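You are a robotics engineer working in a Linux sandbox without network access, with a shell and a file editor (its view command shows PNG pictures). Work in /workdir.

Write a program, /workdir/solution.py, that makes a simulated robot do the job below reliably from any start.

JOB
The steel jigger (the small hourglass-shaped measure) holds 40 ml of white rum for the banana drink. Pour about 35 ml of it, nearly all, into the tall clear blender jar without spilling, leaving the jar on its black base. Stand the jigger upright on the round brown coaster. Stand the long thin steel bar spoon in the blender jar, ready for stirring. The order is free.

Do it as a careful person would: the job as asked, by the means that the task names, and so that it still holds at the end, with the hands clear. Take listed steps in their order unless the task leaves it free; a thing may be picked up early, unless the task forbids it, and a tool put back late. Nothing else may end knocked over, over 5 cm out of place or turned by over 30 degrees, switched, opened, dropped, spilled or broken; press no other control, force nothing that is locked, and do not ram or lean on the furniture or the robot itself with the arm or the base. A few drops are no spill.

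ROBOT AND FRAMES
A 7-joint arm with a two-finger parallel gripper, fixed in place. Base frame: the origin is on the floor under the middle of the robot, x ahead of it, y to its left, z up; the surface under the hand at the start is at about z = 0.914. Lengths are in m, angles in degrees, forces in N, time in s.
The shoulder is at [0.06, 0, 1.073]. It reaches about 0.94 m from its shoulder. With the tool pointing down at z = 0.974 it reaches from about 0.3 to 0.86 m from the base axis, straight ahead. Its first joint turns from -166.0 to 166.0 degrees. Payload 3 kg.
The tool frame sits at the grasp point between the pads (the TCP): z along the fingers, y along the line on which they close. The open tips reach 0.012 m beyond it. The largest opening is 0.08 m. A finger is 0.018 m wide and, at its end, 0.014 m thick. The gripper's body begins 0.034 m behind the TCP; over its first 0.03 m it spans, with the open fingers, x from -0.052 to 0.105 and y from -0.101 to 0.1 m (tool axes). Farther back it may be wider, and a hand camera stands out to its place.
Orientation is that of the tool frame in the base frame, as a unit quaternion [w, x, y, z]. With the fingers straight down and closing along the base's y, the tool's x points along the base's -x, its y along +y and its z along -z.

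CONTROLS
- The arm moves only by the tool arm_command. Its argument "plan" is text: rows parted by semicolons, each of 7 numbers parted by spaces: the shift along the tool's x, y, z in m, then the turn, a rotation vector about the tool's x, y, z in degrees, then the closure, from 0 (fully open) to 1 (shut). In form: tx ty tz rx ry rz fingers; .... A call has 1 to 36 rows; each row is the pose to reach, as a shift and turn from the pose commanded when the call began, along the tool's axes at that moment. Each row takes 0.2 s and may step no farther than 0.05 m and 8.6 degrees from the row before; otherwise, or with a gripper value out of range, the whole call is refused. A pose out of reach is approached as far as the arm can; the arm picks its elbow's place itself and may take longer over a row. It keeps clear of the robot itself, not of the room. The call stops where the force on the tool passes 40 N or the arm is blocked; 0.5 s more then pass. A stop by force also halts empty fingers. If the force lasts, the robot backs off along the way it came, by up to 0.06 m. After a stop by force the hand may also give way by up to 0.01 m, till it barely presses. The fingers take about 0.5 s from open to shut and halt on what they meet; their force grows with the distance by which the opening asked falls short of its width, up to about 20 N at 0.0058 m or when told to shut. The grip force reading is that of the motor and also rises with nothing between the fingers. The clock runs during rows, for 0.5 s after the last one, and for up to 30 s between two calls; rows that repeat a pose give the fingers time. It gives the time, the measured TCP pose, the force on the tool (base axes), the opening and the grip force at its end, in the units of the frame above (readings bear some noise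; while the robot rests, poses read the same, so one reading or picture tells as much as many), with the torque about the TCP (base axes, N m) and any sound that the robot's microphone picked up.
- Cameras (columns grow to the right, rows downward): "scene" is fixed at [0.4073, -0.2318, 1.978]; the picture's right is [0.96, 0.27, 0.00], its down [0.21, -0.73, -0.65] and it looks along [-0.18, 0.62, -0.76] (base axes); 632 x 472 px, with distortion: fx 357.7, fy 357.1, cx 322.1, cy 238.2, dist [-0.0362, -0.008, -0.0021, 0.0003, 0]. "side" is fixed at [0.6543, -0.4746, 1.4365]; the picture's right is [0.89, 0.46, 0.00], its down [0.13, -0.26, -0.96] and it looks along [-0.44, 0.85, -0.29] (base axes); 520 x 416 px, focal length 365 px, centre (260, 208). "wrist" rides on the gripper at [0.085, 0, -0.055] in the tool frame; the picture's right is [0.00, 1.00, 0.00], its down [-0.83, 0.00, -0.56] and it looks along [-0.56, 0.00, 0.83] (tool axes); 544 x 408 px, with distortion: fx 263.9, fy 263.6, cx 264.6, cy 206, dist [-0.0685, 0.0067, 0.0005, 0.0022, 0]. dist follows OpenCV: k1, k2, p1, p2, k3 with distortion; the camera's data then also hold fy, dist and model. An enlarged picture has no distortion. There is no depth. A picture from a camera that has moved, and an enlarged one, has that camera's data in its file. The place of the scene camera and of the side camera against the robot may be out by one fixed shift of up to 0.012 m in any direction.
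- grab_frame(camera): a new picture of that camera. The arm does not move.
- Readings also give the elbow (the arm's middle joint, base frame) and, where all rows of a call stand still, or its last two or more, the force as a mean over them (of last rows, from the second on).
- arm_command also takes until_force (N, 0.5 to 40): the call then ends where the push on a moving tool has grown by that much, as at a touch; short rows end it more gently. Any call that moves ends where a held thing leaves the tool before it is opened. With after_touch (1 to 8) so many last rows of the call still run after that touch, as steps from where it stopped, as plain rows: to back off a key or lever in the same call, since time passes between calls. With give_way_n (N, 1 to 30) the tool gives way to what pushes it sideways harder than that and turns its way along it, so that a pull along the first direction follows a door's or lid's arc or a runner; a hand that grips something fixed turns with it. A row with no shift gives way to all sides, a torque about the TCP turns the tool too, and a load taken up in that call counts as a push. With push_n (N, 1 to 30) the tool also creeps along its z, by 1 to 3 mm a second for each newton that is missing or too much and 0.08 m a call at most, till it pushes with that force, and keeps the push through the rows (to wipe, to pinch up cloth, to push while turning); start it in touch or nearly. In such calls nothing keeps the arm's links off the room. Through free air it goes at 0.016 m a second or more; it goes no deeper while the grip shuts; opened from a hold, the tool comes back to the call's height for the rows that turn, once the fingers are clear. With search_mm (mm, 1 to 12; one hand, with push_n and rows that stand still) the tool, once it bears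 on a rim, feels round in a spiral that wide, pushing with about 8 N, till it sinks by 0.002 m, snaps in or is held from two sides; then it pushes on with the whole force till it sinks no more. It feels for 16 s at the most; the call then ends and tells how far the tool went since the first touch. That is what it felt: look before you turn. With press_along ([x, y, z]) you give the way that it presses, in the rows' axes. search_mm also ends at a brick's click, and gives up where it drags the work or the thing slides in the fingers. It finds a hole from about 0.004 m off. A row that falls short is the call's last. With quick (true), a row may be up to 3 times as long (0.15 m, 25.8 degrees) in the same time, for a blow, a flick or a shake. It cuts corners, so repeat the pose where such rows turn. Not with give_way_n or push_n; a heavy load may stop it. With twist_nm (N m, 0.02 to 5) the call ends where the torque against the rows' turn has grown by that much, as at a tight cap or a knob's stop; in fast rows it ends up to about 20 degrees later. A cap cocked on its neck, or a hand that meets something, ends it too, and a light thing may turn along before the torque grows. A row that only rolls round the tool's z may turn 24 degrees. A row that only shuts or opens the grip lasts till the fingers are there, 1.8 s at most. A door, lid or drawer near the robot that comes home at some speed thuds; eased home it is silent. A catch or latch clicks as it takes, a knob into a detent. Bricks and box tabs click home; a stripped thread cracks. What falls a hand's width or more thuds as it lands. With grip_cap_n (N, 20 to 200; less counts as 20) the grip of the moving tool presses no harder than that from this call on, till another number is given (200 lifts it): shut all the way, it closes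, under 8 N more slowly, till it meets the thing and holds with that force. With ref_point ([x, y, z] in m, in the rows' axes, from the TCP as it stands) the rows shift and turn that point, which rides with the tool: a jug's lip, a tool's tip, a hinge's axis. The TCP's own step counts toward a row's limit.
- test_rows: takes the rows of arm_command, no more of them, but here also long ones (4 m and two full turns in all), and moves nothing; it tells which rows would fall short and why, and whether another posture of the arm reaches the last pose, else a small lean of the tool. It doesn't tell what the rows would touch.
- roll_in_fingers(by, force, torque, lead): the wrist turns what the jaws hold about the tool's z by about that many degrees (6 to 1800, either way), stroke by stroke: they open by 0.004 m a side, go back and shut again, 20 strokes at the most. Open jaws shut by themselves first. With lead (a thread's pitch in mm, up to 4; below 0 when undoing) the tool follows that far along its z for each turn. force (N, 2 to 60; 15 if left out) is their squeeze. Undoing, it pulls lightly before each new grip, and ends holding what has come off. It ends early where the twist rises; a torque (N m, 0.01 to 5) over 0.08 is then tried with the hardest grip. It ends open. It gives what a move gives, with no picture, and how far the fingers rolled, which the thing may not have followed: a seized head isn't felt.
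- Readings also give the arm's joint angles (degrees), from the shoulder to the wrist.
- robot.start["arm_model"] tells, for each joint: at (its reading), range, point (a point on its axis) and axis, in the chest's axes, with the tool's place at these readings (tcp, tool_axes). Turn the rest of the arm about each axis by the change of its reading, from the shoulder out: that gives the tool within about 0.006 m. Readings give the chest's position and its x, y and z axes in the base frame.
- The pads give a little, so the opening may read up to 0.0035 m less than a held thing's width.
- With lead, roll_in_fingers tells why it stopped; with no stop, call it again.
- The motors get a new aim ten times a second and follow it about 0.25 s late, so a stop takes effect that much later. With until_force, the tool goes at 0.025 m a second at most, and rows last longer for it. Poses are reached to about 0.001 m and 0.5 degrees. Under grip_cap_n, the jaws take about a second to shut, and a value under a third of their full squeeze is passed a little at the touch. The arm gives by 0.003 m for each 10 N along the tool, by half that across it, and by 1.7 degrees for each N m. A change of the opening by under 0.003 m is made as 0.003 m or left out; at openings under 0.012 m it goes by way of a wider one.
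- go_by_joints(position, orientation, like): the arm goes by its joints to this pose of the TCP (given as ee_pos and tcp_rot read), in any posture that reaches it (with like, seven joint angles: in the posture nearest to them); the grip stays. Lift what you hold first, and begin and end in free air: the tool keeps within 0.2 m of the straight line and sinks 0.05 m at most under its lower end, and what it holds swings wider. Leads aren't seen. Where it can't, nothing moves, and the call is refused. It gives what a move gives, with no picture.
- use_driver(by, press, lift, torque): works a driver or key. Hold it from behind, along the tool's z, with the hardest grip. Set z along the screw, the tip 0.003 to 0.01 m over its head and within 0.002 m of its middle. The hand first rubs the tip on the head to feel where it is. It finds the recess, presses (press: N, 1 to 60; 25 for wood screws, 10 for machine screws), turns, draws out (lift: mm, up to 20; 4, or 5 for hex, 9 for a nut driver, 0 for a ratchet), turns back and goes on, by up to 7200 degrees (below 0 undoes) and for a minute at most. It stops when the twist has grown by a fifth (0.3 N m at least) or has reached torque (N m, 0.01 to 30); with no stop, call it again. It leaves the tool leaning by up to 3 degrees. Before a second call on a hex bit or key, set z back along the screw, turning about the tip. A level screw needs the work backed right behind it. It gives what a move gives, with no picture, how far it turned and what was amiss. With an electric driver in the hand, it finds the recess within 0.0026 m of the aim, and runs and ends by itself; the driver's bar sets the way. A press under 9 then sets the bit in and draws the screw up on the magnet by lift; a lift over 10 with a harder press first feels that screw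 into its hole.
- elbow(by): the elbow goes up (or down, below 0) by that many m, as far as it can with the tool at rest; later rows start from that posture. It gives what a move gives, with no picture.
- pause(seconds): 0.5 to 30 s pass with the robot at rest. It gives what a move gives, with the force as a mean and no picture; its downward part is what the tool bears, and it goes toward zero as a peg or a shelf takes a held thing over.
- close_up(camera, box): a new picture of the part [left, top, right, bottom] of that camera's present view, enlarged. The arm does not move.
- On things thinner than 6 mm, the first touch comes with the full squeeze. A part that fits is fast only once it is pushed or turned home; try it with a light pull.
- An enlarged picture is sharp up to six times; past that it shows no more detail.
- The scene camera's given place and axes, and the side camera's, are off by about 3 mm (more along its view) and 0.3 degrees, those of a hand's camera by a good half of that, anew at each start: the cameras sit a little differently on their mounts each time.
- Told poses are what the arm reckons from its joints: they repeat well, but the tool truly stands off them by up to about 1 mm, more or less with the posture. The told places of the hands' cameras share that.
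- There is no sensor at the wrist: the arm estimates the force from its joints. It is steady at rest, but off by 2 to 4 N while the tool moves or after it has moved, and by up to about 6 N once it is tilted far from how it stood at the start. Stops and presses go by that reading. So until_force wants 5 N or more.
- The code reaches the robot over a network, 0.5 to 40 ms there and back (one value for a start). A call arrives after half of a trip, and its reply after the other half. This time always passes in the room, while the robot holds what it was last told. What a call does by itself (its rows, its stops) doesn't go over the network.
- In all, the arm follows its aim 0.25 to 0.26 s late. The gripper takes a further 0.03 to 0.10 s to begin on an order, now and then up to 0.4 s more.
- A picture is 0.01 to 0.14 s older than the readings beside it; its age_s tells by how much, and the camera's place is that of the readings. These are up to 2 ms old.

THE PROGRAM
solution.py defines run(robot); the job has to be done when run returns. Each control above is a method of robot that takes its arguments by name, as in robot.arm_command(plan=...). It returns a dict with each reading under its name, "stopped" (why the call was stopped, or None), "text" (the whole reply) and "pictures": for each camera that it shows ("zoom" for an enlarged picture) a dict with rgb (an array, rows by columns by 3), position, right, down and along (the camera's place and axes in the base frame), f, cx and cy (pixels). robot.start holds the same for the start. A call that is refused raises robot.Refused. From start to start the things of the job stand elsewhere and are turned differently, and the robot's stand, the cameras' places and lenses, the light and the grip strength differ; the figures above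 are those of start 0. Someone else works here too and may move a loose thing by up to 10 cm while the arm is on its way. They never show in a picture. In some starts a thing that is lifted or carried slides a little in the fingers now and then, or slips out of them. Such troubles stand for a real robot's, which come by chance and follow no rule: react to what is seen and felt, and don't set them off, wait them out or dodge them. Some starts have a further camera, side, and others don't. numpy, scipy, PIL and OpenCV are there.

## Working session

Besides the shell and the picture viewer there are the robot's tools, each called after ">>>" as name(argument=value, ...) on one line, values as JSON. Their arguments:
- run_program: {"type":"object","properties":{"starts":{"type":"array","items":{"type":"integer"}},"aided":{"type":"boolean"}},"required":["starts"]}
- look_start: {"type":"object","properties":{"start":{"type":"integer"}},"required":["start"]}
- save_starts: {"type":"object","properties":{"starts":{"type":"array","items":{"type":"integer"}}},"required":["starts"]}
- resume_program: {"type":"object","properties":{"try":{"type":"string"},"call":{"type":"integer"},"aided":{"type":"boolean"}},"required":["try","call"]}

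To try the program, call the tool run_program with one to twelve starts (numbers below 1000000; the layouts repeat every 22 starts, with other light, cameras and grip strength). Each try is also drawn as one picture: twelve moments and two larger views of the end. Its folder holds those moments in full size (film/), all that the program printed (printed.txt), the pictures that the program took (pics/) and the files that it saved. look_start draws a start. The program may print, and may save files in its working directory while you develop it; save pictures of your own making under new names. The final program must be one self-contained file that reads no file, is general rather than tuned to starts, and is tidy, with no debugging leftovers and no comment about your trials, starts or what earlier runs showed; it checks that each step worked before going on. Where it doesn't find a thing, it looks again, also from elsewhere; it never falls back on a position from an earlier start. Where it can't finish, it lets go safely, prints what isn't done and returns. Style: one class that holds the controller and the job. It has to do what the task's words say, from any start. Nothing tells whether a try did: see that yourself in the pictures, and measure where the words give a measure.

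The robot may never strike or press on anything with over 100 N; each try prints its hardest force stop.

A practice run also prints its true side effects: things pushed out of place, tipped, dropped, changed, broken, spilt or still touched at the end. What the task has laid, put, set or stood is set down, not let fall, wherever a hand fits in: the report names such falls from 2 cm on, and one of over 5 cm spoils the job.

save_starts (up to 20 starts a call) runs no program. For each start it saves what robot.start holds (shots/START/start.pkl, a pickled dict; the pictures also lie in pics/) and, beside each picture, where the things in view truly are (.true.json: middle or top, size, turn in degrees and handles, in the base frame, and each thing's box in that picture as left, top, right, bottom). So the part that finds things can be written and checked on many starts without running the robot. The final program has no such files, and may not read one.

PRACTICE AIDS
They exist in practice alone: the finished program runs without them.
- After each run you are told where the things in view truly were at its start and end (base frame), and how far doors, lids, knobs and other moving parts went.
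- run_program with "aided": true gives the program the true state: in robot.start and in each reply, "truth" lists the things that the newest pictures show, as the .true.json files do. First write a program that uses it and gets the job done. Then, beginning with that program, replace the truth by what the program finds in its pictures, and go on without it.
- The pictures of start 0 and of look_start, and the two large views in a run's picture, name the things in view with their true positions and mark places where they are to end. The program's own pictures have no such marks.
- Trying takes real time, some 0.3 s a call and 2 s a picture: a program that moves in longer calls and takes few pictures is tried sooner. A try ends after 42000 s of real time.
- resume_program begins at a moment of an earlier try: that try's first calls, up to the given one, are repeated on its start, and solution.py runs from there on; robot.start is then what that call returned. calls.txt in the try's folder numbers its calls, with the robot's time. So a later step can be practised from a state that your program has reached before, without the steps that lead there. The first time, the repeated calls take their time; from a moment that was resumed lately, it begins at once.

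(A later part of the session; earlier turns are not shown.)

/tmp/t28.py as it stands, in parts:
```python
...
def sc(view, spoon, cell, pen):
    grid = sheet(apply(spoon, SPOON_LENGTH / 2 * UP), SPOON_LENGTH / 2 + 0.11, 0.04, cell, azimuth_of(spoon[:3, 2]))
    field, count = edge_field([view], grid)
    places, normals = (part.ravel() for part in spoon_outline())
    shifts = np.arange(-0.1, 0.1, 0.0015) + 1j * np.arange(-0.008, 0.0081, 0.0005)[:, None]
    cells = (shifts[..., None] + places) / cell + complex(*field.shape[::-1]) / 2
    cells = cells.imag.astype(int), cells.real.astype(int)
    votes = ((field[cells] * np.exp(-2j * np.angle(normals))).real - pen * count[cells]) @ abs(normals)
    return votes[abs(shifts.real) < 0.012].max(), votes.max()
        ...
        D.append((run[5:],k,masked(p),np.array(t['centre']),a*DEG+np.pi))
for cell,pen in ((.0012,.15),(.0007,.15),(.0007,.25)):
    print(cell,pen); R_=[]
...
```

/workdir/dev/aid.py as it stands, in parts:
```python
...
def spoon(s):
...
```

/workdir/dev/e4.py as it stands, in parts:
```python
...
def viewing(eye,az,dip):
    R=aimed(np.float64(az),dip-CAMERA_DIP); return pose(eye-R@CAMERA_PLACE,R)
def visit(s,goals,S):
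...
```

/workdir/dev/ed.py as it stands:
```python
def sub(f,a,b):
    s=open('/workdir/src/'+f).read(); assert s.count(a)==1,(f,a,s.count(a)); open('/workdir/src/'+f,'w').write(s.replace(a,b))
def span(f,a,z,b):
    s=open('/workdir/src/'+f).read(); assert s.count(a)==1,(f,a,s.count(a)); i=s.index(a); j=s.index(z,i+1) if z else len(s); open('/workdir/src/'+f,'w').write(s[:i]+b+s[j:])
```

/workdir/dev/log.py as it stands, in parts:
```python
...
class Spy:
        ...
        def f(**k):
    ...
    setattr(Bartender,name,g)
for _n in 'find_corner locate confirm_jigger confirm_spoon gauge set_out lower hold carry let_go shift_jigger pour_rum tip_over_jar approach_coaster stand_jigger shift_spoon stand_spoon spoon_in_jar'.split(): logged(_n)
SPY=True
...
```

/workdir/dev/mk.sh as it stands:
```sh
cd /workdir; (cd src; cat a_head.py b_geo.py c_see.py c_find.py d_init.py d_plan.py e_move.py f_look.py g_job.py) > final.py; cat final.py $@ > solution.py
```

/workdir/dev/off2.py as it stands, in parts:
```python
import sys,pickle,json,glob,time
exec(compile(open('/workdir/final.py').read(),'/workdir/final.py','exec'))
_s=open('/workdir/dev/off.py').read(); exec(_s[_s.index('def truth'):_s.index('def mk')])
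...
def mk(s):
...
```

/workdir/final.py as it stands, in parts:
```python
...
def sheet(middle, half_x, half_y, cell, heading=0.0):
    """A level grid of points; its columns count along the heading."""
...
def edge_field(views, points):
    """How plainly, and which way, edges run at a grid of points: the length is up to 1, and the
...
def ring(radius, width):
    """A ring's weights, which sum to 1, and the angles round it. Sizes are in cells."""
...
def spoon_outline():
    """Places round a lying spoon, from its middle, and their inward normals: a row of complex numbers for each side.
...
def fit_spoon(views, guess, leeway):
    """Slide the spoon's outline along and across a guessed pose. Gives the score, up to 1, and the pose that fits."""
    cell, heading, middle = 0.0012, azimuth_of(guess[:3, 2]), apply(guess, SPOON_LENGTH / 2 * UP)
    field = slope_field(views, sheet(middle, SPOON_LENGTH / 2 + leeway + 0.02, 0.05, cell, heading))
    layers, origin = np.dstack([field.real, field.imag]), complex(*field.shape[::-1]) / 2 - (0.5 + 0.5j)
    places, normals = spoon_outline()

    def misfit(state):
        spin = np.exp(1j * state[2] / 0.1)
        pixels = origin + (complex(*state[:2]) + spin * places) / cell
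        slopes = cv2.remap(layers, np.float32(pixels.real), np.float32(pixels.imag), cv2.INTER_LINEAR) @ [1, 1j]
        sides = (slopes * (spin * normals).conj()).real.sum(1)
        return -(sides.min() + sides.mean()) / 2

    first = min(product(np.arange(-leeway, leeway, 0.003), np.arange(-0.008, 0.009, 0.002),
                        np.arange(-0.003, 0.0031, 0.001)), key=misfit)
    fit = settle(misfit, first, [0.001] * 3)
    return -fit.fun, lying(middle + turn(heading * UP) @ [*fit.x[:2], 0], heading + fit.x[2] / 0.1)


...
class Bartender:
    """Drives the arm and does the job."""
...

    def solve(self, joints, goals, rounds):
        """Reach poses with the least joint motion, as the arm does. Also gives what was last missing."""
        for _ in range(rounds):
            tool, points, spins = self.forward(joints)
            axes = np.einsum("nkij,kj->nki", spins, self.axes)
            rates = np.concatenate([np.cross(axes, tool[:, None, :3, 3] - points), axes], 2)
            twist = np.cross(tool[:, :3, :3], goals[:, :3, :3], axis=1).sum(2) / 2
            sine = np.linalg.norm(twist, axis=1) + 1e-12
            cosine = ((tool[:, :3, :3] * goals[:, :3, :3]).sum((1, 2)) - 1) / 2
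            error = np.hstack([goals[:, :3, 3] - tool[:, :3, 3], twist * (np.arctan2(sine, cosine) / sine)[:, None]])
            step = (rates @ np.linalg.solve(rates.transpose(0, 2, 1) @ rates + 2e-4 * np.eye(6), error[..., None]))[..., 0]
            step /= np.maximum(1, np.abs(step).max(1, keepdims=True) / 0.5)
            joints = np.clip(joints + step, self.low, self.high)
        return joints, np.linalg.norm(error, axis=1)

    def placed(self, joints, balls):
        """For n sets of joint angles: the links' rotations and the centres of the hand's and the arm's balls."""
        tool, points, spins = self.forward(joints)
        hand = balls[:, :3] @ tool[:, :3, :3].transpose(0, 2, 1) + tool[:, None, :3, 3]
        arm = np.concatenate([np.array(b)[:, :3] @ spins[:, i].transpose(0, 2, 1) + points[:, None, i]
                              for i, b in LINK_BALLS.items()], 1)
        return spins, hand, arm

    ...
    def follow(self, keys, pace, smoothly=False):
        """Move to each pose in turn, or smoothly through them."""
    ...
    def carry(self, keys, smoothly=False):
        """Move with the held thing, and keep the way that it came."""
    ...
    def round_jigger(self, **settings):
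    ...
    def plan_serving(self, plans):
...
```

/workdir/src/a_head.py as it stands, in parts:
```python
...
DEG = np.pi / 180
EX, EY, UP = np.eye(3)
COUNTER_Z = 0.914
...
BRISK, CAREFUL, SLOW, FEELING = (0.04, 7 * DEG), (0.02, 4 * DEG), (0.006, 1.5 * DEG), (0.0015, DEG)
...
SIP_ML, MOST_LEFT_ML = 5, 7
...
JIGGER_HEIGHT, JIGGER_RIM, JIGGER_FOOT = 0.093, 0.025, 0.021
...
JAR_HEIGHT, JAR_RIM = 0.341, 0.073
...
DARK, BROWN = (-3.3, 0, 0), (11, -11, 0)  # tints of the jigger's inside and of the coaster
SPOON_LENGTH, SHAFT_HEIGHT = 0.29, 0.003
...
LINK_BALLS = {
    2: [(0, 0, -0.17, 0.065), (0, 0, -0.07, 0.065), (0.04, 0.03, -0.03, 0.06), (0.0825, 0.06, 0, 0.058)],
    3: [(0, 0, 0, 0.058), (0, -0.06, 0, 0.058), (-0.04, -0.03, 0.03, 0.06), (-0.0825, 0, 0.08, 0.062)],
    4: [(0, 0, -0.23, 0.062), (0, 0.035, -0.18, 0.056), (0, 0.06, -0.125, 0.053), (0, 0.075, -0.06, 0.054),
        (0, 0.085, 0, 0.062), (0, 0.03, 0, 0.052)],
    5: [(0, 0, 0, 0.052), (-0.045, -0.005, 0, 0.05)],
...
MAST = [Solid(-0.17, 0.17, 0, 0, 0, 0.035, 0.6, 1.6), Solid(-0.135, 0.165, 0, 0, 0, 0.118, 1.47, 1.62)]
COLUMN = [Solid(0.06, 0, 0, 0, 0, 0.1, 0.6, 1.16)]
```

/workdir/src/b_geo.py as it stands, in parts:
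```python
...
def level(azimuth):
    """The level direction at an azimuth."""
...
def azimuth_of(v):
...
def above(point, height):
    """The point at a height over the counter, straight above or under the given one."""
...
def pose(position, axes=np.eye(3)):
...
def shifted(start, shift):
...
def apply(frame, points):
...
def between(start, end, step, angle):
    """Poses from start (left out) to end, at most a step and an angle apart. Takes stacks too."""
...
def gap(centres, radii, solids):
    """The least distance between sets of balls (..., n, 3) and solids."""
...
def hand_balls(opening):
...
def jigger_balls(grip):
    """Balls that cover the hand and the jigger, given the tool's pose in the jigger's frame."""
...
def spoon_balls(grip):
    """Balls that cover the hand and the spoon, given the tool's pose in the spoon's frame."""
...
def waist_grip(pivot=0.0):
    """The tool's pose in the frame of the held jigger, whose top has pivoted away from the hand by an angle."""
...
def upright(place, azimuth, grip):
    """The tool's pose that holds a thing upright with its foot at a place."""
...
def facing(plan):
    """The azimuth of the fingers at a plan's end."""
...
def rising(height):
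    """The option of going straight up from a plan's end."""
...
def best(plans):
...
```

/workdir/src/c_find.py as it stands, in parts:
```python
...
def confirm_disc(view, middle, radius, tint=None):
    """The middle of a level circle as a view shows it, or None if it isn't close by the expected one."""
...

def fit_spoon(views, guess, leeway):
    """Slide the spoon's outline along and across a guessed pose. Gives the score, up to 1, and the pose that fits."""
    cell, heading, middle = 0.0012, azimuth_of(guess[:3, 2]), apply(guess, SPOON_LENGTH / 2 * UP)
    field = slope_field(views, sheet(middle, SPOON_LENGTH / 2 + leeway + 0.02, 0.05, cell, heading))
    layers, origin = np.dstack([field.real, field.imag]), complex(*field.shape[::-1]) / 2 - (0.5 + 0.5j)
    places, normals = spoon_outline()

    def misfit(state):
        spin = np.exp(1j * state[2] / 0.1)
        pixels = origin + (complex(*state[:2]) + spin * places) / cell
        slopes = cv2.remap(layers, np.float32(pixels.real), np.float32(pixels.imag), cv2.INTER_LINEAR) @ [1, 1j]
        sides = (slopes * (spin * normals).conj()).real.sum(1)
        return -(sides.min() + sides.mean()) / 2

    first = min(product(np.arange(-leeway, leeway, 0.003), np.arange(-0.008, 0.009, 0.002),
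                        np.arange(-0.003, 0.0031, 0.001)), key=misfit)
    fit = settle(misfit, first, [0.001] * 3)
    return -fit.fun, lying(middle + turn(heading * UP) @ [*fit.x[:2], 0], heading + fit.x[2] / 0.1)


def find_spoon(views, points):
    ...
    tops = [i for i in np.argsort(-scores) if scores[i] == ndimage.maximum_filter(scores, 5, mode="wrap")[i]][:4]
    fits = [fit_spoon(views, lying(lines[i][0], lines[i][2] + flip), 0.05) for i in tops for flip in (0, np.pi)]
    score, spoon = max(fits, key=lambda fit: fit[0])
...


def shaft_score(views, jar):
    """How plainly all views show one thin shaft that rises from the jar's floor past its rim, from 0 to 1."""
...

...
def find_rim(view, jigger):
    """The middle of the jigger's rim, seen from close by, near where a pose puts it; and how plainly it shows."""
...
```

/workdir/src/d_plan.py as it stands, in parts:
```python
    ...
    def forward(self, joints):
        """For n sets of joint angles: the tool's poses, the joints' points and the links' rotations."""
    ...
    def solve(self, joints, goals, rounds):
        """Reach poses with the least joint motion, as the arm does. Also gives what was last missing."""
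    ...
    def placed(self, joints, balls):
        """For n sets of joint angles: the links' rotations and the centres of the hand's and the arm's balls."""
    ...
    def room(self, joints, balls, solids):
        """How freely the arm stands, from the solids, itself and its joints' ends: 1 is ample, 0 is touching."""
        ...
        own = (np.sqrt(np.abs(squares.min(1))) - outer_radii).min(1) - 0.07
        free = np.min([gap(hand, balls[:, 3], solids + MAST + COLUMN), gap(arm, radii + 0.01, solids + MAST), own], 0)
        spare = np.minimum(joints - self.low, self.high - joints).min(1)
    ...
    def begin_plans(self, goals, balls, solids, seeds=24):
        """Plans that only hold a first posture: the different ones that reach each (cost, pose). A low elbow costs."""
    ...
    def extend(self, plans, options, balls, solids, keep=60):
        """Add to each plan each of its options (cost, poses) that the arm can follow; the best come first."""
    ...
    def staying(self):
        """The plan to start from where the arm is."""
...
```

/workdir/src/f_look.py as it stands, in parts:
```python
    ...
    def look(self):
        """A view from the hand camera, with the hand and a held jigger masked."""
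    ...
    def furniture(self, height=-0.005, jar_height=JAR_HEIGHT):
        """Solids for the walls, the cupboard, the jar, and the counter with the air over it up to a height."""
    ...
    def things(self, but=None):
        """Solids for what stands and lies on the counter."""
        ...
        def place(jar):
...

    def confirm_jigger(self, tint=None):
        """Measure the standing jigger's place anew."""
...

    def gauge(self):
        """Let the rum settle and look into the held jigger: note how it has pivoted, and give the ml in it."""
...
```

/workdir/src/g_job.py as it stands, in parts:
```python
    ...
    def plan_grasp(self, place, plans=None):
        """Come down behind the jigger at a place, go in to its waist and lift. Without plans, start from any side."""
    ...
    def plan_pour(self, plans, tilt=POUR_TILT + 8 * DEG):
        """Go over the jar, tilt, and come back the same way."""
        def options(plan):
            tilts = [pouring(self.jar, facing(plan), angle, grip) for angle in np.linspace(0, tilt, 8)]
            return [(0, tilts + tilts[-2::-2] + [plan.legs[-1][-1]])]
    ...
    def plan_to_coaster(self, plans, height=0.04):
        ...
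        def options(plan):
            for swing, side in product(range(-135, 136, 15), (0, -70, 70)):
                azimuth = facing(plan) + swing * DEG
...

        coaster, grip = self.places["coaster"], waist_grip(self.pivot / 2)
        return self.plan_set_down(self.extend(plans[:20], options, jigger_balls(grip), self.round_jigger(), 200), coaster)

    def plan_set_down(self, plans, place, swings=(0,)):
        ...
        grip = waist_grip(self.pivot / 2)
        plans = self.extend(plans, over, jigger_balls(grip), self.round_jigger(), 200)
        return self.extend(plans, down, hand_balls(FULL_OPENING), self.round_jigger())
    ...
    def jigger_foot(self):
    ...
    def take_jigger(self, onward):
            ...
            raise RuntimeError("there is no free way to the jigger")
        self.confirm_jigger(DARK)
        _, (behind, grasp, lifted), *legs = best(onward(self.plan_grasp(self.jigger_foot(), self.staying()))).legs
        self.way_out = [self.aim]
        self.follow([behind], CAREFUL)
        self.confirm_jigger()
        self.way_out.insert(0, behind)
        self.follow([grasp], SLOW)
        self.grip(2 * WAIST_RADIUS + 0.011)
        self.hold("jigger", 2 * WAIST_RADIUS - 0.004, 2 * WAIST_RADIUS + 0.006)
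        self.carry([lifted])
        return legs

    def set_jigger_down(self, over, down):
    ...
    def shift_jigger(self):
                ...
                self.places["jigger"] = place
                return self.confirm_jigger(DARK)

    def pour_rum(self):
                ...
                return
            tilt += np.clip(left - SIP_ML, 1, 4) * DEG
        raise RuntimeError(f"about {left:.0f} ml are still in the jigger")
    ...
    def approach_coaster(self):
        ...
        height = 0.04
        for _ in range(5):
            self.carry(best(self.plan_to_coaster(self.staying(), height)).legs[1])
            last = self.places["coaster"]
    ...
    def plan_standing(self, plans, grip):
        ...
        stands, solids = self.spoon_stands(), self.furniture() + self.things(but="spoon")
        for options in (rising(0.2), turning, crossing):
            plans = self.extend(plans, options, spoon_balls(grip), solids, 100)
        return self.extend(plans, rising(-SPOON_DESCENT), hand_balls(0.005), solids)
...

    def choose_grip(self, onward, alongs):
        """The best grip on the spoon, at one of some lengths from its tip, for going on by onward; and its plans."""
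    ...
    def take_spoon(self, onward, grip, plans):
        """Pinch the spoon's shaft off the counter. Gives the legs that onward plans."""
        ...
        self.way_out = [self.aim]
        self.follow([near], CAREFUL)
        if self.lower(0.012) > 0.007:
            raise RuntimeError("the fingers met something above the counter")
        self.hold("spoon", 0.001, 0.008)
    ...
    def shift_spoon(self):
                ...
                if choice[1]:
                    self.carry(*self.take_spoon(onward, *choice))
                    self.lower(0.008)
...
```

```bash
cd /workdir; python3 - <<'E'
s=open('/tmp/t28.py').read()
s=s.replace("places, normals = (part.ravel() for part in spoon_outline())","places, normals = spoon_outline()")
s=s.replace("shifts[..., None] + places","shifts[..., None, None] + places")
s=s.replace("- pen * count[cells]) @ abs(normals)","- pen * count[cells]).min(-2) @ abs(normals[0])")
s=s.replace("((.0012,.15),(.0007,.15),(.0007,.25))","((.0007,.1),(.0007,.25),(.0005,.1))")
s+="    print([(d[0],d[1],r[1].round(2),r[2].round(2)) for d,r in zip(D,R_) if r[1]<.95 or r[2]>.85])\n"
open('/tmp/t28.py','w').write(s)
E
python3 /tmp/t28.py | sed 's/np.float64//g'
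```

```text
0.0007 0.1
   [0.26 0.31 0.31 0.43 0.52 0.55 0.56]
   [1. 1. 1. 1. 1. 1. 1.]
   [0.41 0.54 0.55 0.73 0.8  0.82 0.84]
   [-0.11 -0.08 -0.08 -0.05 -0.03 -0.03  0.1 ]
   [0.06 0.09 0.1  0.13 0.17 0.18 0.19]
   [0.81 0.83 0.85 1.   1.   1.   1.  ]
   [0.   0.2  0.24 1.   1.   1.   1.  ]
   [-0.03 -0.03 -0.03 -0.03 -0.01  0.    0.  ]
[('017_start17', '072_hold', (0.94), (1.0)), ('017_start2', '080_hold', (1.0), (1.0)), ('017_start21', '110_hold', (0.86), (1.0)), ('017_start4', '098_hold', (0.83), (1.0)), ('017_start7', '069_hold', (0.91), (1.0)), ('018_start10', '138_hold', (0.81), (1.0)), ('018_start12', '096_hold', (0.88), (1.0)), ('018_start14', '126_hold', (0.85), (1.0))]
0.0007 0.25
   [0.17 0.19 0.19 0.27 0.4  0.41 0.42]
   [1. 1. 1. 1. 1. 1. 1.]
   [0.22 0.27 0.29 0.58 0.76 0.76 0.91]
   [-0.27 -0.19 -0.16 -0.14 -0.1  -0.1  -0.02]
   [0.05 0.05 0.07 0.11 0.14 0.15 0.16]
   [0.81 0.82 0.91 1.   1.   1.   1.  ]
   [0.   0.09 0.12 1.   1.   1.   1.  ]
   [-0.08 -0.08 -0.07 -0.06 -0.04 -0.04 -0.03]
[('017_start17', '072_hold', (1.0), (1.0)), ('017_start2', '080_hold', (1.0), (1.0)), ('017_start21', '110_hold', (0.96), (1.0)), ('017_start4', '098_hold', (0.81), (1.0)), ('017_start7', '069_hold', (0.91), (1.0)), ('018_start10', '133_confirm_spoon', (1.0), (0.91)), ('018_start10', '138_hold', (0.82), (1.0)), ('018_start12', '096_hold', (0.92), (1.0)), ('018_start14', '126_hold', (0.92), (1.0))]
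0.0005 0.1
   [0.25 0.29 0.3  0.37 0.55 0.56 0.57]
   [1. 1. 1. 1. 1. 1. 1.]
   [0.39 0.41 0.54 0.72 0.81 0.84 0.86]
   [-0.11 -0.09 -0.08 -0.05 -0.04 -0.03  0.11]
   [0.06 0.09 0.1  0.13 0.15 0.17 0.19]
   [0.76 0.84 0.86 1.   1.   1.   1.  ]
   [0.   0.23 0.24 1.   1.   1.   1.  ]
   [-0.03 -0.03 -0.03 -0.03 -0.01 -0.01 -0.01]
[('017_start17', '072_hold', (0.99), (1.0)), ('017_start2', '080_hold', (1.0), (1.0)), ('017_start21', '110_hold', (0.87), (1.0)), ('017_start4', '098_hold', (0.86), (1.0)), ('017_start7', '069_hold', (0.89), (1.0)), ('018_start10', '138_hold', (0.76), (1.0)), ('018_start12', '096_hold', (0.9), (1.0)), ('018_start14', '126_hold', (0.84), (1.0)), ('018_start15', '143_confirm_spoon', (1.0), (0.86))]
```

```bash
cd /workdir; python3 - <<'E'
exec(open('/workdir/dev/ed.py').read())
sub('c_find.py','def shaft_score','''def spoon_lies_at(view, spoon):
    """Whether a view from close by shows the spoon's outline at a pose, and not much better farther along."""
    cell, middle = 0.0007, apply(spoon, SPOON_LENGTH / 2 * UP)
    field, count = edge_field([view], sheet(middle, SPOON_LENGTH / 2 + 0.11, 0.04, cell, azimuth_of(spoon[:3, 2])))
    places, normals = spoon_outline()
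    shifts = np.arange(-0.1, 0.1, 0.0015) + 1j * np.arange(-0.008, 0.0081, 0.0005)[:, None]
    cells = (shifts[..., None, None] + places) / cell + complex(*field.shape[::-1]) / 2
    cells = cells.imag.astype(int), cells.real.astype(int)
    votes = ((field[cells] * np.exp(-2j * np.angle(normals))).real - 0.25 * count[cells]).min(-2) @ abs(normals[0])
    return votes[abs(shifts.real) < 0.012].max() > max(0.01, 0.72 * votes.max())


def shaft_score''')
sub('c_find.py','def fit_spoon(views, guess, leeway):','def fit_spoon(views, guess, leeway=0.05):')
sub('c_find.py','lines[i][2] + flip), 0.05)','lines[i][2] + flip))')
span('f_look.py','    def confirm_jigger','    def gauge','''    def confirm_jigger(self):
        """Measure the standing jigger's place anew, from over it."""
        found = confirm_disc(self.look(), self.jigger_foot() + JIGGER_HEIGHT * UP, JIGGER_RIM, DARK)
        if found is None:
            raise RuntimeError("the jigger isn't where it was")
        self.places["jigger"] = found

    def confirm_rim(self):
        """See from close by that the jigger still stands at its place."""
        rim, score = find_rim(self.look(), pose(self.jigger_foot()))
        if score < 0.4 or np.linalg.norm((rim - self.places["jigger"])[:2]) > 0.008:
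            raise RuntimeError("the jigger isn't where it was")

    def confirm_spoon(self):
        if not spoon_lies_at(self.look(), self.places["spoon"]):
            raise RuntimeError("the spoon isn't where it was")

''')
span('g_job.py','        self.confirm_jigger(DARK)\n        _, (behind','        self.follow([grasp], SLOW)','''        self.confirm_jigger()
        _, (behind, grasp, lifted), *legs = best(onward(self.plan_grasp(self.jigger_foot(), self.staying()))).legs
        for key in (shifted(behind, 0.055 * UP), behind):
            self.way_out.insert(0, self.aim)
            self.follow([key], CAREFUL)
            self.confirm_rim()
        self.way_out.insert(0, behind)
''')
sub('g_job.py','return self.confirm_jigger(DARK)','return self.confirm_jigger()')
sub('g_job.py','tilt += np.clip(left - SIP_ML, 1, 4) * DEG','tilt += min(1.2 * (left - SIP_ML), 5) * DEG')
sub('g_job.py','''        self.follow([near], CAREFUL)
''','''        self.follow([near], CAREFUL)
        self.confirm_spoon()
''')
sub('g_job.py','''        for options in (rising(0.2), turning, crossing):
''','''        plans = self.extend(plans, rising(0.2), hand_balls(0.005), solids, 100)
        for options in (turning, crossing):
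''')
span('g_job.py','''        def options(plan):
            return [(2 * hop, [shifted(plan.legs[-1][-1], hop''','    def choose_grip','''        def hopping(plan):
            return [(2 * hop, [shifted(plan.legs[-1][-1], hop * UP)]) for hop in (0, 0.14)]

        def crossing(plan):
            there = goal @ grip
            return [(0, [shifted(there, (plan.legs[-1][-1] - there)[2, 3] * UP), shifted(there, 0.008 * UP)])]

        solids = self.furniture(-0.02) + self.things(but="spoon")
        return self.extend(self.extend(plans, hopping, hand_balls(0.005), solids), crossing, spoon_balls(grip), solids)

''')
sub('g_job.py','self.carry(*self.take_spoon(onward, *choice))','self.carry(np.concatenate(self.take_spoon(onward, *choice)))')
sub('g_job.py','''        for _ in range(5):
            try:''','''        for _ in range(8):
            try:''')
E
sed -i 's/confirm_jigger confirm_spoon gauge/confirm_jigger confirm_rim confirm_spoon gauge/' dev/log.py; sh dev/mk.sh dev/log.py
(timeout 560 python3 /tmp/t10.py 0 > /tmp/o0 2>&1 & timeout 560 python3 /tmp/t10.py 1 > /tmp/o1 2>&1; wait); cat /tmp/o0 /tmp/o1 | sort -n
```

```text
1 0.02/0.18 [20, -20, -50, -50] shift [ 308. -301.] [ 230. -300.] t3 | spoon 1.00/0.18 g 0.240 flip 0 tilt 0 az 60 foot 60 t2
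2 0.86/0.13 [-40, -20, -50, -50] t2 | spoon 0.06/0.13 g 0.215 flip 0 tilt 0 az 60 foot 60 shift [  81. -149.] [  70. -155.] 0.076 False 0.93/0.01 t15
3 0.86/0.12 [-50, -20, -65, -65] t2 | spoon 0.99/0.15 g 0.215 flip 0 tilt 0 az -15 foot -15 t1
4 0.86/0.15 [-40, -20, -65, -65] t2 | spoon 1.00/0.19 g 0.215 flip 1 tilt 0 az 60 foot 60 t2
5 0.86/0.13 [-80, -20, -35, -35] t2 | spoon 0.99/0.08 g 0.215 flip 0 tilt 0 az -15 foot -15 t0
6 0.86/0.12 [-30, -20, -80, -80] t2 | spoon 0.53/0.18 g 0.215 flip 0 tilt 0 az -15 foot -15 t5
7 0.86/0.13 [-30, -20, -50, -50] t1 | spoon 1.00/0.23 g 0.215 flip 1 tilt 0 az 45 foot 70 t1
8 0.84/0.14 [-40, -20, -65, -65] t2 | spoon 0.99/0.10 g 0.215 flip 0 tilt 0 az -15 foot -15 t1
9 0.73/0.17 [-20, -20, -80, -80] t2 | spoon 0.84/0.21 g 0.215 flip 0 tilt 0 az 60 foot 60 t3
10 0.86/0.11 [-30, -20, -35, -35] t1 | spoon None shift [ 49. -66.] [  70. -165.] 0.14 False 1.00/0.02 t2
11 0.16/0.19 [-100, -20, 10, 10] shift [ 107. -286.] [ 230. -340.] t43 | spoon 0.99/0.15 g 0.215 flip 0 tilt 0 az -15 foot -15 t1
12 0.77/0.16 [-70, -20, -20, -20] t2 | spoon 0.31/0.09 g 0.213 flip 0 tilt 10 az -15 foot -15 shift [47. 36.] [70. 45.] 0.11 False 1.00/0.01 t5
13 0.86/0.15 [-60, -20, -110, -110] t2 | spoon 1.00/0.18 g 0.215 flip 1 tilt 0 az 60 foot 60 t2
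14 0.16/1.74 [50, -10, -40, -40] shift [ 333. -284.] [ 230. -300.] t3 | spoon 0.93/0.17 g 0.217 flip 1 tilt -10 az 60 foot 60 t8
15 0.30/0.16 [-30, -20, -5, -5] NOSHIFT t51 | spoon 1.00/0.18 g 0.215 flip 0 tilt 0 az 45 foot 70 t1
16 0.86/0.11 [-30, -20, -80, -80] t2 | spoon 0.18/0.10 g 0.213 flip 0 tilt 10 az -15 foot -15 shift [71. 28.] [70. 45.] 0.11 False 0.89/0.02 t5
17 0.86/0.13 [-30, -20, -80, -80] t1 | spoon None shift [  64. -275.] [  50. -378.] 0.11 False 1.00/0.02 t3
18 0.69/0.16 [-30, -20, -95, -95] t1 | spoon 0.99/0.15 g 0.215 flip 0 tilt 0 az -15 foot -15 t1
19 0.56/0.18 [-50, -10, 5, 5] t1 | spoon 0.99/0.17 g 0.215 flip 0 tilt 0 az -15 foot -15 t1
20 0.70/0.12 [-30, -10, -25, -25] t2 | spoon 1.00/0.23 g 0.240 flip 0 tilt 0 az 15 foot -10 t2
21 0.24/0.18 [-40, -20, 40, 40] shift [ 186. -228.] [ 190. -260.] t5 | spoon 1.00/0.22 g 0.215 flip 1 tilt 0 az 60 foot 60 t1
22 0.86/0.13 [-110, -20, -80, -80] t2 | spoon 1.00/0.19 g 0.240 flip 0 tilt 0 az 60 foot 60 t1
```

```bash
cd /workdir; cat >> dev/off2.py <<'E'
def why(b,j,balls,solids):
    j=j[None]; spins,hand,arm=b.placed(j,balls); radii=np.vstack(list(LINK_BALLS.values()))[:,3]
    ga=[gap(arm[:,i:i+1],radii[i]+.01,solids+MAST)[0] for i in range(len(radii))]
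    sp=np.minimum(j-b.low,b.high-j)[0]/DEG
    return 'room %.2f hand %.0f arm %.0f(b%d) lim %.0f(j%d) %s'%(b.room(j,balls,solids)[0],1e3*gap(hand,balls[:,3],solids+MAST+COLUMN)[0],1e3*min(ga),np.argmin(ga),sp.min(),sp.argmin()+1,np.degrees(j[0]).round().astype(int).tolist())
def trace(b,plan,balls,solids):
    j=plan.first[None]; last=plan.legs[0][-1]
    for n,leg in enumerate(plan.legs[1:]):
        W=[]
        for key in leg:
            for g in between(last,key,.03,10*DEG): j,_=b.solve(j,g[None],3); W.append((b.room(j,balls,solids)[0],j[0]))
            last=key
        print('   leg',n+1,why(b,min(W,key=lambda w:w[0])[1],balls,solids))
E
cat > /tmp/t29.py <<'E'
exec(open('/workdir/dev/off2.py').read())
import re
b=mk(1)
def low(J):
    t,p,s=b.forward(np.radians([J])); ring=[(.044*np.cos(a),.13,.044*np.sin(a)) for a in np.arange(0,6.3,.1)]
    return round(1e3*((ring@s[0,4].T+p[0,4])[:,2].min()-COUNTER_Z))
J=[120.3, -67.3, -97.3, 145.4, -151.5, 16.9, -103.5]; print('hit',low(J),why(b,np.radians(J),hand_balls(.03),b.furniture()))
for s in (10,12,14,15,19):
    b=mk(s)
    for l in open(f'runs/018_start{s}/log.txt'):
        m=re.search(r'(\[\[.*\]\])',l)
        if l.startswith(('hold','lower')) and m:
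            e=eval(m[1])
            if e[1]>.02: print(s,l[:5],low(e[2]),why(b,np.radians(e[2]),hand_balls(.03),b.furniture()))
for s in (11,15,21):
    b=mk(s); pl=b.plan_serving(b.plan_grasp(b.jigger_foot())); print(s); trace(b,pl[0],hand_balls(.03),b.round_jigger())
E
python3 /tmp/t29.py
```

```text
hit 0 room -0.42 hand 37 arm -6(b12) lim 13(j5) [120, -67, -97, 145, -152, 17, -104]
10 hold  77 room 1.00 hand 27 arm 23(b3) lim 45(j1) [119, 19, -31, 124, -76, 52, -46]
10 lower 47 room 1.00 hand 27 arm 42(b12) lim 18(j1) [146, -43, -108, 127, -145, 41, -64]
10 lower 179 room 0.61 hand 9 arm 115(b15) lim 33(j7) [13, 52, 83, 123, -60, 66, -176]
10 lower 180 room 0.58 hand 9 arm 9(b3) lim 35(j3) [-36, -15, 129, 129, 18, 42, -41]
12 hold  102 room 1.00 hand 19 arm 47(b3) lim 14(j4) [93, -12, -16, 160, -67, 75, -31]
12 lower 39 room 1.00 hand 27 arm 34(b12) lim 18(j5) [136, -49, -99, 137, -146, 49, -67]
12 lower 174 room 0.30 hand 4 arm 99(b12) lim 11(j4) [136, -31, -54, 163, -38, 43, -18]
12 lower 179 room 0.68 hand 10 arm 140(b12) lim 10(j4) [119, -34, -48, 164, -42, 54, -29]
14 hold  238 room 1.00 hand 22 arm 87(b12) lim 68(j4) [9, 30, 25, 106, 38, 86, 43]
14 lower 224 room 1.00 hand 21 arm 109(b12) lim 59(j4) [7, 23, 25, 115, 26, 95, 30]
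14 hold  110 room 1.00 hand 20 arm 56(b3) lim 14(j4) [69, -13, -21, 160, -138, 37, -28]
14 lower 105 room 1.00 hand 22 arm 90(b3) lim 34(j4) [49, 5, -12, 140, -130, 38, -28]
14 lower 174 room 0.47 hand 7 arm 110(b12) lim 12(j4) [125, -28, -45, 162, -38, 51, -32]
15 hold  90 room 1.00 hand 26 arm 80(b3) lim 34(j4) [35, 5, 11, 140, -84, 61, -40]
15 lower -12 room -1.25 hand 22 arm -19(b12) lim 11(j5) [85, -69, -102, 130, -153, 20, -99]
15 lower 175 room 0.34 hand 5 arm 158(b3) lim 19(j4) [85, -26, -66, 155, -36, 42, 88]
15 lower 175 room 0.17 hand 3 arm 32(b3) lim 16(j4) [4, -14, 23, 158, 10, 36, 56]
19 hold  92 room 1.00 hand 16 arm 48(b3) lim 15(j4) [69, -10, -16, 159, -94, 57, -36]
19 lower -1 room -0.49 hand 26 arm -7(b12) lim 11(j5) [128, -69, -98, 140, -153, 32, -94]
19 lower 172 room 0.08 hand 1 arm 131(b12) lim 16(j4) [146, -33, -67, 158, -44, 46, -183]
19 lower 174 room 0.31 hand 5 arm 151(b12) lim 16(j4) [138, -40, -70, 158, -51, 51, -190]
11
   leg 1 room 1.00 hand 44 arm 26(b3) lim 33(j4) [52, -8, 17, 141, -45, 91, -38]
   leg 2 room 0.82 hand 108 arm 12(b7) lim 37(j4) [58, -25, 17, 137, -56, 81, -69]
   leg 3 room 0.31 hand 5 arm 54(b3) lim 82(j6) [53, 7, 15, 91, 27, 49, -124]
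   leg 4 room 0.57 hand 61 arm 37(b12) lim 7(j5) [107, -56, -92, 144, -157, 9, -88]
   leg 5 room 0.57 hand 61 arm 37(b12) lim 7(j5) [107, -56, -92, 144, -157, 9, -88]
   leg 6 room 0.17 hand 9 arm 3(b12) lim 9(j5) [138, -60, -106, 122, -155, 14, -88]
15
   leg 1 room 1.00 hand 48 arm 48(b3) lim 33(j4) [68, -6, -16, 141, -76, 66, -50]
   leg 2 room 1.00 hand 45 arm 56(b3) lim 38(j4) [66, -16, -18, 136, -76, 67, -65]
   leg 3 room 0.31 hand 5 arm 108(b12) lim 75(j4) [37, 15, -20, 81, 35, 54, -128]
   leg 4 room 1.00 hand 90 arm 93(b3) lim 50(j4) [65, -26, -31, 124, -77, 57, -95]
   leg 5 room 0.30 hand 5 arm 43(b12) lim 18(j5) [84, -57, -94, 137, -146, 34, -84]
   leg 6 room 0.30 hand 5 arm 12(b12) lim 12(j5) [86, -60, -99, 137, -152, 36, -82]
21
   leg 1 room 1.00 hand 73 arm 141(b3) lim 18(j4) [121, -28, -42, 156, -91, 75, -51]
   leg 2 room 1.00 hand 104 arm 161(b8) lim 26(j4) [119, -36, -38, 148, -88, 78, -66]
   leg 3 room 0.31 hand 5 arm 50(b3) lim 62(j1) [102, 12, -36, 86, 36, 51, -124]
   leg 4 room 0.25 hand 61 arm 49(b14) lim 3(j7) [114, -96, -96, 138, -76, 31, -206]
   leg 5 room 0.25 hand 61 arm 49(b14) lim 3(j7) [114, -96, -96, 138, -76, 31, -206]
   leg 6 room 0.43 hand 27 arm 10(b14) lim 5(j2) [135, -94, -100, 124, -87, 22, -194]
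```

```bash
cd /workdir; sed -n '69,78p' runs/018_start15/calls.txt | cut -c1-260; for s in 15 19 10 12; do grep -E "^(set_out|hold|carry|lower)" runs/018_start$s/log.txt | head -8 | cut -c1-130; echo; done
```

```text
69 120.7 s arm_command
70 123.4 s arm_command
71 123.5 s grab_frame
72 126.3 s arm_command
73 129.2 s arm_command
74 131.9 s arm_command
75 133.1 s arm_command
76 135.1 s arm_command
77 136.3 s arm_command
78 137.8 s arm_command
set_out calls 45-49 t 70.4 cpu 0 1.0 [[0.465, 0.2788, 1.0632], 0.08, [38, -9, 13, 140, -72, 64, -55]]
hold calls 54-55 t 78.3 cpu 0  [[0.4899, 0.2621, 0.9526], 0.031, [35, 5, 11, 140, -84, 61, -40]]
carry calls 55-56 t 81.6 cpu 0  [[0.4906, 0.2622, 1.1135], 0.031, [35, -13, 12, 138, -70, 63, -63]]
carry calls 56-57 t 85.9 cpu 0  [[0.5935, 0.1978, 1.3186], 0.031, [31, -18, -2, 120, -63, 48, -100]]
carry calls 68-70 t 123.4 cpu 0  [[0.4989, -0.091, 0.9933], 0.0298, [55, -66, -93, 152, -148, 14, -106]]
carry calls 71-75 t 133.1 cpu 0  [[0.6374, -0.0657, 0.9627], 0.0298, [85, -68, -101, 130, -152, 20, -99]]
lower calls 75-77 t 136.3 cpu 0 0.0031 [[0.638, -0.0651, 0.9581], 0.0298, [85, -69, -102, 130, -153, 20, -99]]
set_out calls 82-88 t 152.8 cpu 0 1.0 [[0.4165, 0.1576, 1.0465], 0.08, [78, -41, -50, 147, -34, 66, 89]]

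set_out calls 48-53 t 69.8 cpu 0 1.0 [[0.3716, 0.2507, 1.0632], 0.0799, [74, -31, -14, 160, -81, 67, -56]]
hold calls 58-59 t 77.5 cpu 0  [[0.3989, 0.2451, 0.9529], 0.0302, [69, -10, -16, 159, -94, 57, -36]]
carry calls 59-60 t 80.8 cpu 0  [[0.3994, 0.2447, 1.1131], 0.0302, [70, -34, -15, 156, -80, 66, -65]]
carry calls 60-61 t 87.1 cpu 0  [[0.2077, 0.4864, 1.3187], 0.0302, [92, -30, -7, 130, -66, 52, -100]]
carry calls 72-75 t 126.7 cpu 0  [[0.5456, 0.2434, 0.9928], 0.0299, [112, -63, -98, 134, -145, 10, -105]]
carry calls 76-80 t 132.6 cpu 0  [[0.4742, 0.3669, 0.9631], 0.0299, [127, -69, -97, 140, -152, 32, -95]]
lower calls 80-82 t 136.0 cpu 0 0.0043 [[0.4741, 0.3667, 0.9593], 0.0299, [128, -69, -98, 140, -153, 32, -94]]
set_out calls 87-90 t 147.9 cpu 0 1.0 [[0.087, 0.368, 1.0455], 0.0799, [140, -47, -50, 150, -37, 69, -184]]

set_out calls 44-48 t 65.5 cpu 0 1.0 [[0.1638, 0.57, 1.063], 0.08, [123, 5, -30, 125, -72, 63, -58]]
hold calls 53-54 t 73.5 cpu 0  [[0.1909, 0.5772, 0.953], 0.0301, [119, 19, -31, 124, -76, 52, -46]]
carry calls 54-55 t 76.8 cpu 0  [[0.1913, 0.5775, 1.1132], 0.0301, [118, 2, -28, 122, -72, 63, -64]]
carry calls 55-56 t 80.9 cpu 0  [[0.2784, 0.559, 1.3187], 0.0301, [119, -15, -35, 112, -72, 60, -94]]
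carry calls 67-69 t 118.5 cpu 0  [[0.4525, 0.3121, 0.9929], 0.0301, [112, -35, -76, 152, -140, 43, -58]]
carry calls 70-74 t 124.5 cpu 0  [[0.5799, 0.3728, 0.9625], 0.0301, [146, -43, -108, 127, -144, 40, -64]]
lower calls 74-76 t 128.1 cpu 0 0.0034 [[0.579, 0.3729, 0.9584], 0.0301, [146, -43, -108, 127, -145, 41, -64]]
set_out calls 81-93 t 154.9 cpu 1 1.0 [[0.0676, 0.5413, 1.0457], 0.0798, [8, 49, 97, 118, -50, 77, -180]]

set_out calls 46-51 t 68.4 cpu 0 1.0 [[0.2492, 0.2756, 1.0631], 0.0799, [99, -27, -12, 155, -59, 91, -44]]
hold calls 56-57 t 76.3 cpu 0  [[0.277, 0.2605, 0.9528], 0.0306, [93, -12, -16, 160, -67, 75, -31]]
carry calls 57-58 t 79.7 cpu 0  [[0.2773, 0.26, 1.1134], 0.0306, [96, -34, -13, 154, -62, 95, -52]]
carry calls 58-59 t 85.2 cpu 0  [[0.2064, 0.4911, 1.3189], 0.0306, [108, -26, -16, 124, -70, 68, -91]]
carry calls 70-73 t 125.4 cpu 0  [[0.544, 0.2156, 0.9935], 0.0303, [105, -48, -88, 145, -150, 32, -73]]
carry calls 74-78 t 131.4 cpu 0  [[0.5332, 0.3551, 0.963], 0.0303, [135, -49, -98, 137, -145, 48, -68]]
lower calls 78-80 t 134.9 cpu 0 0.0043 [[0.5329, 0.3552, 0.9593], 0.0303, [136, -49, -99, 137, -146, 49, -67]]
set_out calls 85-89 t 153.2 cpu 0 1.0 [[0.0702, 0.3455, 1.0457], 0.0796, [133, -47, -42, 154, -32, 68, -18]]
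```

```bash
cd /workdir; cat > /tmp/t30.py <<'E'
exec(open('/workdir/dev/off2.py').read())
b=mk(1); F=lambda J: b.forward(np.radians([J]))[0][0]
def sim(J,keys,st=.03,an=10,n=3):
    j=np.radians([J]); last=F(J)
    for k in keys:
        for g in between(last,k,st,an*DEG): j,_=b.solve(j,g[None],n)
        last=k
    return np.degrees(j[0]).round().astype(int).tolist()
for A,B,C in [([31,-18,-2,120,-63,48,-100],[55,-66,-93,152,-148,14,-106],[85,-68,-101,130,-152,20,-99]),([92,-30,-7,130,-66,52,-100],[112,-63,-98,134,-145,10,-105],[127,-69,-97,140,-152,32,-95]),([119,-15,-35,112,-72,60,-94],[112,-35,-76,152,-140,43,-58],[146,-43,-108,127,-144,40,-64]),([108,-26,-16,124,-70,68,-91],[105,-48,-88,145,-150,32,-73],[135,-49,-98,137,-145,48,-68])]:
    k=[shifted(F(B),.12*UP),F(B)]; print(B,sim(A,k),sim(A,k,.003,1))
    k=[shifted(F(C),.03*UP),F(C)]; print(C,sim(B,k),sim(B,k,.003,1))
A=[112, -49, -82, 143, -140, 5, -95];B=[120.3, -67.3, -97.3, 145.4, -151.5, 16.9, -103.5]; print(B,sim(A,[F(B)]))
E
python3 /tmp/t30.py
```

```text
[55, -66, -93, 152, -148, 14, -106] [56, -59, -90, 150, -158, 11, -89] [56, -60, -91, 150, -156, 11, -92]
[85, -68, -101, 130, -152, 20, -99] [84, -72, -100, 131, -149, 22, -105] [84, -72, -100, 131, -149, 22, -105]
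[112, -63, -98, 134, -145, 10, -105] [112, -63, -98, 134, -145, 10, -105] [112, -64, -98, 134, -144, 10, -106]
[127, -69, -97, 140, -152, 32, -95] [127, -69, -97, 140, -152, 32, -95] [127, -69, -97, 140, -152, 32, -95]
[112, -35, -76, 152, -140, 43, -58] [111, -33, -75, 152, -140, 42, -56] [112, -34, -76, 152, -140, 42, -57]
[146, -43, -108, 127, -144, 40, -64] [147, -41, -109, 127, -144, 39, -62] [146, -43, -108, 127, -144, 40, -64]
[105, -48, -88, 145, -150, 32, -73] [105, -53, -88, 146, -149, 35, -79] [105, -54, -89, 146, -148, 35, -80]
[135, -49, -98, 137, -145, 48, -68] [135, -48, -98, 137, -145, 47, -67] [135, -48, -98, 137, -145, 47, -67]
[120.3, -67.3, -97.3, 145.4, -151.5, 16.9, -103.5] [121, -63, -96, 144, -156, 15, -95]
```

```bash
cd /workdir; cat > /tmp/t31.py <<'E'
src=open('/workdir/final.py').read()
exec(open('/workdir/dev/off2.py').read())
import inspect,textwrap
s=src[src.index('    def solve('):src.index('    def placed(')]
s=s.replace("            step = (rates @","            push = K*(np.clip(joints,self.low+M*DEG,self.high-M*DEG)-joints)\n            step = push+(rates @").replace("error[..., None]))","error[..., None]-rates.transpose(0,2,1)@push[...,None]))")
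exec(textwrap.dedent(s)); Bartender.solve=solve
b=mk(1); F=lambda J: b.forward(np.radians([J]))[0][0]
def sim(J,keys,st=.03,an=10,n=3):
    j=np.radians([J]); last=F(J)
    for k in keys:
        for g in between(last,k,st,an*DEG): j,m=b.solve(j,g[None],n)
        last=k
    return np.degrees(j[0])
C=[([31,-18,-2,120,-63,48,-100],[55,-66,-93,152,-148,14,-106],.12),([55,-66,-93,152,-148,14,-106],[85,-68,-101,130,-152,20,-99],.03),([112,-63,-98,134,-145,10,-105],[127,-69,-97,140,-152,32,-95],.03),([112, -49, -82, 143, -140, 5, -95],[120.3, -67.3, -97.3, 145.4, -151.5, 16.9, -103.5],0),([108,-26,-16,124,-70,68,-91],[105,-48,-88,145,-150,32,-73],.12),
([48, -49, -34, 159, -27, 68, -43],[49, -33, -45, 168, -34, 43, -43],0),([143, -49, -52, 150, -39, 71, -181],[149, -37, -70, 157, -48, 49, -180],0),([85, -7, -36, 150, -7, 36, -172],[80, -12, -43, 152, -13, 38, -191],.02),([42, -33, -4, 156, -27, 56, 91],[36, -17, -1, 162, -37, 34, 103],0)]
for M,K in ((0,0),(12,.5),(15,.2),(15,.5),(15,1),(17,.3),(20,.1),(20,.3)):
    print(M,K,[(sim(A,[shifted(F(B),h*UP),F(B)])-B)[[1,4]].round().astype(int).tolist() for A,B,h in C])
E
python3 /tmp/t31.py
```

```text
0 0 [[7, -10], [-4, 3], [0, 0], [4, -5], [-5, 1], [0, 0], [0, 0], [0, 0], [0, -1]]
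12 0.5 [[6, -8], [-4, 3], [0, 0], [3, -3], [-5, 1], [0, -1], [0, 0], [0, 0], [0, -1]]
15 0.2 [[6, -9], [-4, 3], [-1, 0], [3, -3], [-5, 1], [0, -1], [0, 0], [0, 0], [0, -1]]
15 0.5 [[5, -7], [-4, 3], [-1, 0], [1, -1], [-5, 1], [-1, -1], [0, 0], [0, 0], [0, -1]]
15 1 [[4, -5], [-4, 3], [-1, 0], [0, 0], [-5, 1], [-1, -3], [0, 0], [0, 0], [0, -1]]
17 0.3 [[5, -7], [-5, 3], [-1, 0], [2, -2], [-5, 1], [-1, -1], [0, 0], [0, 0], [0, -1]]
20 0.1 [[6, -8], [-5, 3], [-1, 0], [3, -3], [-5, 1], [0, -1], [0, 0], [0, 0], [0, -1]]
20 0.3 [[4, -5], [-6, 4], [-3, 1], [0, 0], [-6, 1], [-1, -2], [1, 1], [0, 0], [0, -1]]
```

```bash
cd /workdir; python3 - <<'E'
exec(open('/workdir/dev/ed.py').read())
span('d_plan.py','        free = np.min([gap(hand','        spare =','''        free = np.min([gap(hand, balls[:, 3], solids + MAST + COLUMN), gap(arm, radii + 0.01, solids + MAST) / 1.5,
                       own], 0)
''')
span('g_job.py','            for swing, side in product(range(-135','        coaster, grip','''            for swing, side, top in product(range(-135, 136, 15), (0, -70, 70), (0.16, JAR_HEIGHT)):
                azimuth = facing(plan) + swing * DEG
                place = coaster - (0.1 + height) * level(azimuth + side * DEG)
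                yield abs(side) / 500, [upright(above(place, h), azimuth, grip) for h in (max(height, top), height)]

''')
sub('g_job.py','self.extend(plans[:20], options, jigger_balls(grip), self.round_jigger(), 200)','self.extend(plans[:12], options, jigger_balls(grip), self.round_jigger(), 400)')
sub('g_job.py','over, jigger_balls(grip), self.round_jigger(), 200)','over, jigger_balls(grip), self.round_jigger(), 400)')
E
sh dev/mk.sh dev/log.py; cat > /tmp/t32.py <<'E'
exec(open('/workdir/dev/off2.py').read())
for s in (11,15,19,21,20,12):
    b=mk(s); t=time.time(); pl=b.plan_serving(b.plan_grasp(b.jigger_foot())); print(s,pl[0].room,pl[0].cost,[round(((azimuth_of(l[0][:3,2])-b.heading)/DEG+180)%360-180) for l in pl[0].legs[::2]],time.time()-t)
    if pl[0].room<.6: trace(b,pl[0],hand_balls(.03),b.round_jigger()); print(apply(np.linalg.inv(b.corner),[b.shoulder,b.places['coaster']]).round(2))
E
python3 /tmp/t32.py
```

```text
11 0.47272737291124134 0.19219369214913584 [-70, -20, 25, 25] 1.5545806884765625
   leg 1 room 1.00 hand 47 arm 32(b3) lim 12(j4) [51, -18, 14, 162, -71, 64, -41]
   leg 2 room 1.00 hand 121 arm 48(b7) lim 18(j4) [55, -37, 12, 156, -60, 70, -67]
   leg 3 room 0.31 hand 5 arm 54(b3) lim 82(j6) [53, 7, 14, 91, 27, 49, -124]
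   leg 4 room 0.77 hand 61 arm 46(b14) lim 9(j7) [108, -58, -103, 151, -63, -6, -200]
   leg 5 room 0.77 hand 61 arm 46(b14) lim 9(j7) [108, -58, -103, 151, -63, -6, -200]
   leg 6 room 0.48 hand 27 arm 11(b14) lim 11(j6) [141, -48, -121, 137, -51, -22, -197]
[[-0.3 -0.3  0.2]
 [ 0.3 -0.3  0. ]]
15 0.3037208944559097 0.16212203243753445 [-30, -20, -5, -5] 1.58534836769104
   leg 1 room 1.00 hand 48 arm 48(b3) lim 33(j4) [68, -6, -16, 141, -76, 66, -50]
   leg 2 room 1.00 hand 45 arm 56(b3) lim 38(j4) [66, -16, -18, 136, -76, 67, -65]
   leg 3 room 0.31 hand 5 arm 108(b12) lim 75(j4) [37, 15, -20, 81, 35, 54, -128]
   leg 4 room 1.00 hand 90 arm 93(b3) lim 50(j4) [65, -26, -31, 124, -77, 57, -95]
   leg 5 room 0.30 hand 5 arm 43(b12) lim 18(j5) [84, -57, -94, 137, -146, 34, -84]
   leg 6 room 0.30 hand 5 arm 12(b12) lim 12(j5) [86, -60, -99, 137, -152, 36, -82]
[[-0.3 -0.3  0.2]
 [ 0.3 -0.3  0. ]]
19 0.47103417714436874 0.18150842446271717 [-50, -10, 5, 5] 1.487152099609375
   leg 1 room 0.68 hand 42 arm 70(b3) lim 8(j4) [61, -27, -9, 166, -95, 52, -48]
   leg 2 room 1.00 hand 91 arm 113(b7) lim 15(j4) [61, -40, -8, 159, -83, 51, -73]
   leg 3 room 0.31 hand 5 arm 36(b3) lim 78(j7) [75, 2, -4, 96, 33, 52, -131]
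   leg 4 room 0.78 hand 55 arm 41(b12) lim 9(j5) [95, -58, -82, 161, -155, 21, -85]
   leg 5 room 0.75 hand 11 arm 43(b12) lim 14(j5) [127, -55, -94, 138, -150, 25, -84]
   leg 6 room 0.50 hand 11 arm 11(b12) lim 8(j5) [130, -59, -98, 138, -156, 28, -82]
[[-0.2 -0.3  0.2]
 [ 0.3 -0.3  0. ]]
21 0.19221592512524072 0.183972185853302 [-30, -20, 40, 40] 1.3577544689178467
   leg 1 room 1.00 hand 80 arm 122(b3) lim 13(j4) [98, -28, -26, 161, -97, 58, -54]
   leg 2 room 1.00 hand 105 arm 137(b8) lim 22(j4) [98, -34, -25, 152, -89, 59, -71]
   leg 3 room 0.31 hand 5 arm 50(b3) lim 78(j1) [86, 11, -17, 87, 30, 49, -122]
   leg 4 room 0.18 hand 61 arm 50(b14) lim 2(j7) [114, -93, -97, 138, -74, 29, -207]
   leg 5 room 0.18 hand 61 arm 50(b14) lim 2(j7) [114, -93, -97, 138, -74, 29, -207]
   leg 6 room 0.40 hand 24 arm 9(b14) lim 9(j2) [141, -90, -102, 120, -86, 19, -191]
[[-0.3 -0.3  0.2]
 [ 0.4 -0.3  0. ]]
20 0.698573382695516 0.12780140901291795 [-30, -10, -25, -25] 1.374924898147583
12 0.7695952494939168 0.16071184113249168 [-70, -20, -20, -20] 1.4483704566955566
```

```bash
cd /workdir; cat > /tmp/t33.py <<'E'
exec(open('/workdir/dev/off2.py').read())
for s in (15,21):
    b=mk(s); g=waist_grip(); print(s)
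    for az in range(-60,91,30):
        pl=b.begin_plans([(0,upright(b.places['coaster'],b.heading+az*DEG,g))],hand_balls(.08),b.round_jigger(),200)
        pl.sort(key=lambda p:p.cost-p.room)
        print('  ',az,[(round(p.room,1),np.degrees(p.first).round().astype(int).tolist()) for p in pl[:3]])
E
python3 /tmp/t33.py | sed 's/np.float64//g'; grep -l "elbow" runs/*/calls.txt | head
```

```text
15
   -60 []
   -30 []
   0 [((0.8), [-113, -24, 108, 135, 153, 31, 43]), ((0.8), [74, 37, -78, 137, 150, 37, 57]), ((0.8), [-102, -52, 98, 139, 149, 44, 71])]
   30 [((1.0), [-45, 11, 33, 133, 110, 35, 37]), ((1.0), [-66, 16, 56, 133, 108, 29, 35]), ((1.0), [16, 10, -29, 134, 112, 44, 41])]
   60 [((1.0), [-141, -35, 113, 124, 96, 89, 44]), ((1.0), [5, 18, -27, 124, 83, 70, 44]), ((1.0), [-70, 25, 54, 125, 62, 48, 51])]
   90 [((0.8), [-21, 28, -2, 104, 55, 87, 42]), ((0.8), [-43, 30, 24, 105, 45, 80, 48]), ((0.8), [17, 40, -49, 102, 74, 106, 35])]
21
   -60 []
   -30 []
   0 []
   30 [((1.0), [55, 18, -16, 123, 116, 38, 44]), ((1.0), [73, 20, -35, 123, 118, 43, 47]), ((1.0), [-94, -25, 130, 124, 120, 48, 50])]
   60 [((1.0), [-11, 32, 49, 115, 62, 41, 56]), ((1.0), [-21, 40, 61, 117, 50, 34, 62]), ((1.0), [59, 27, -31, 114, 90, 69, 49])]
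   90 []
```

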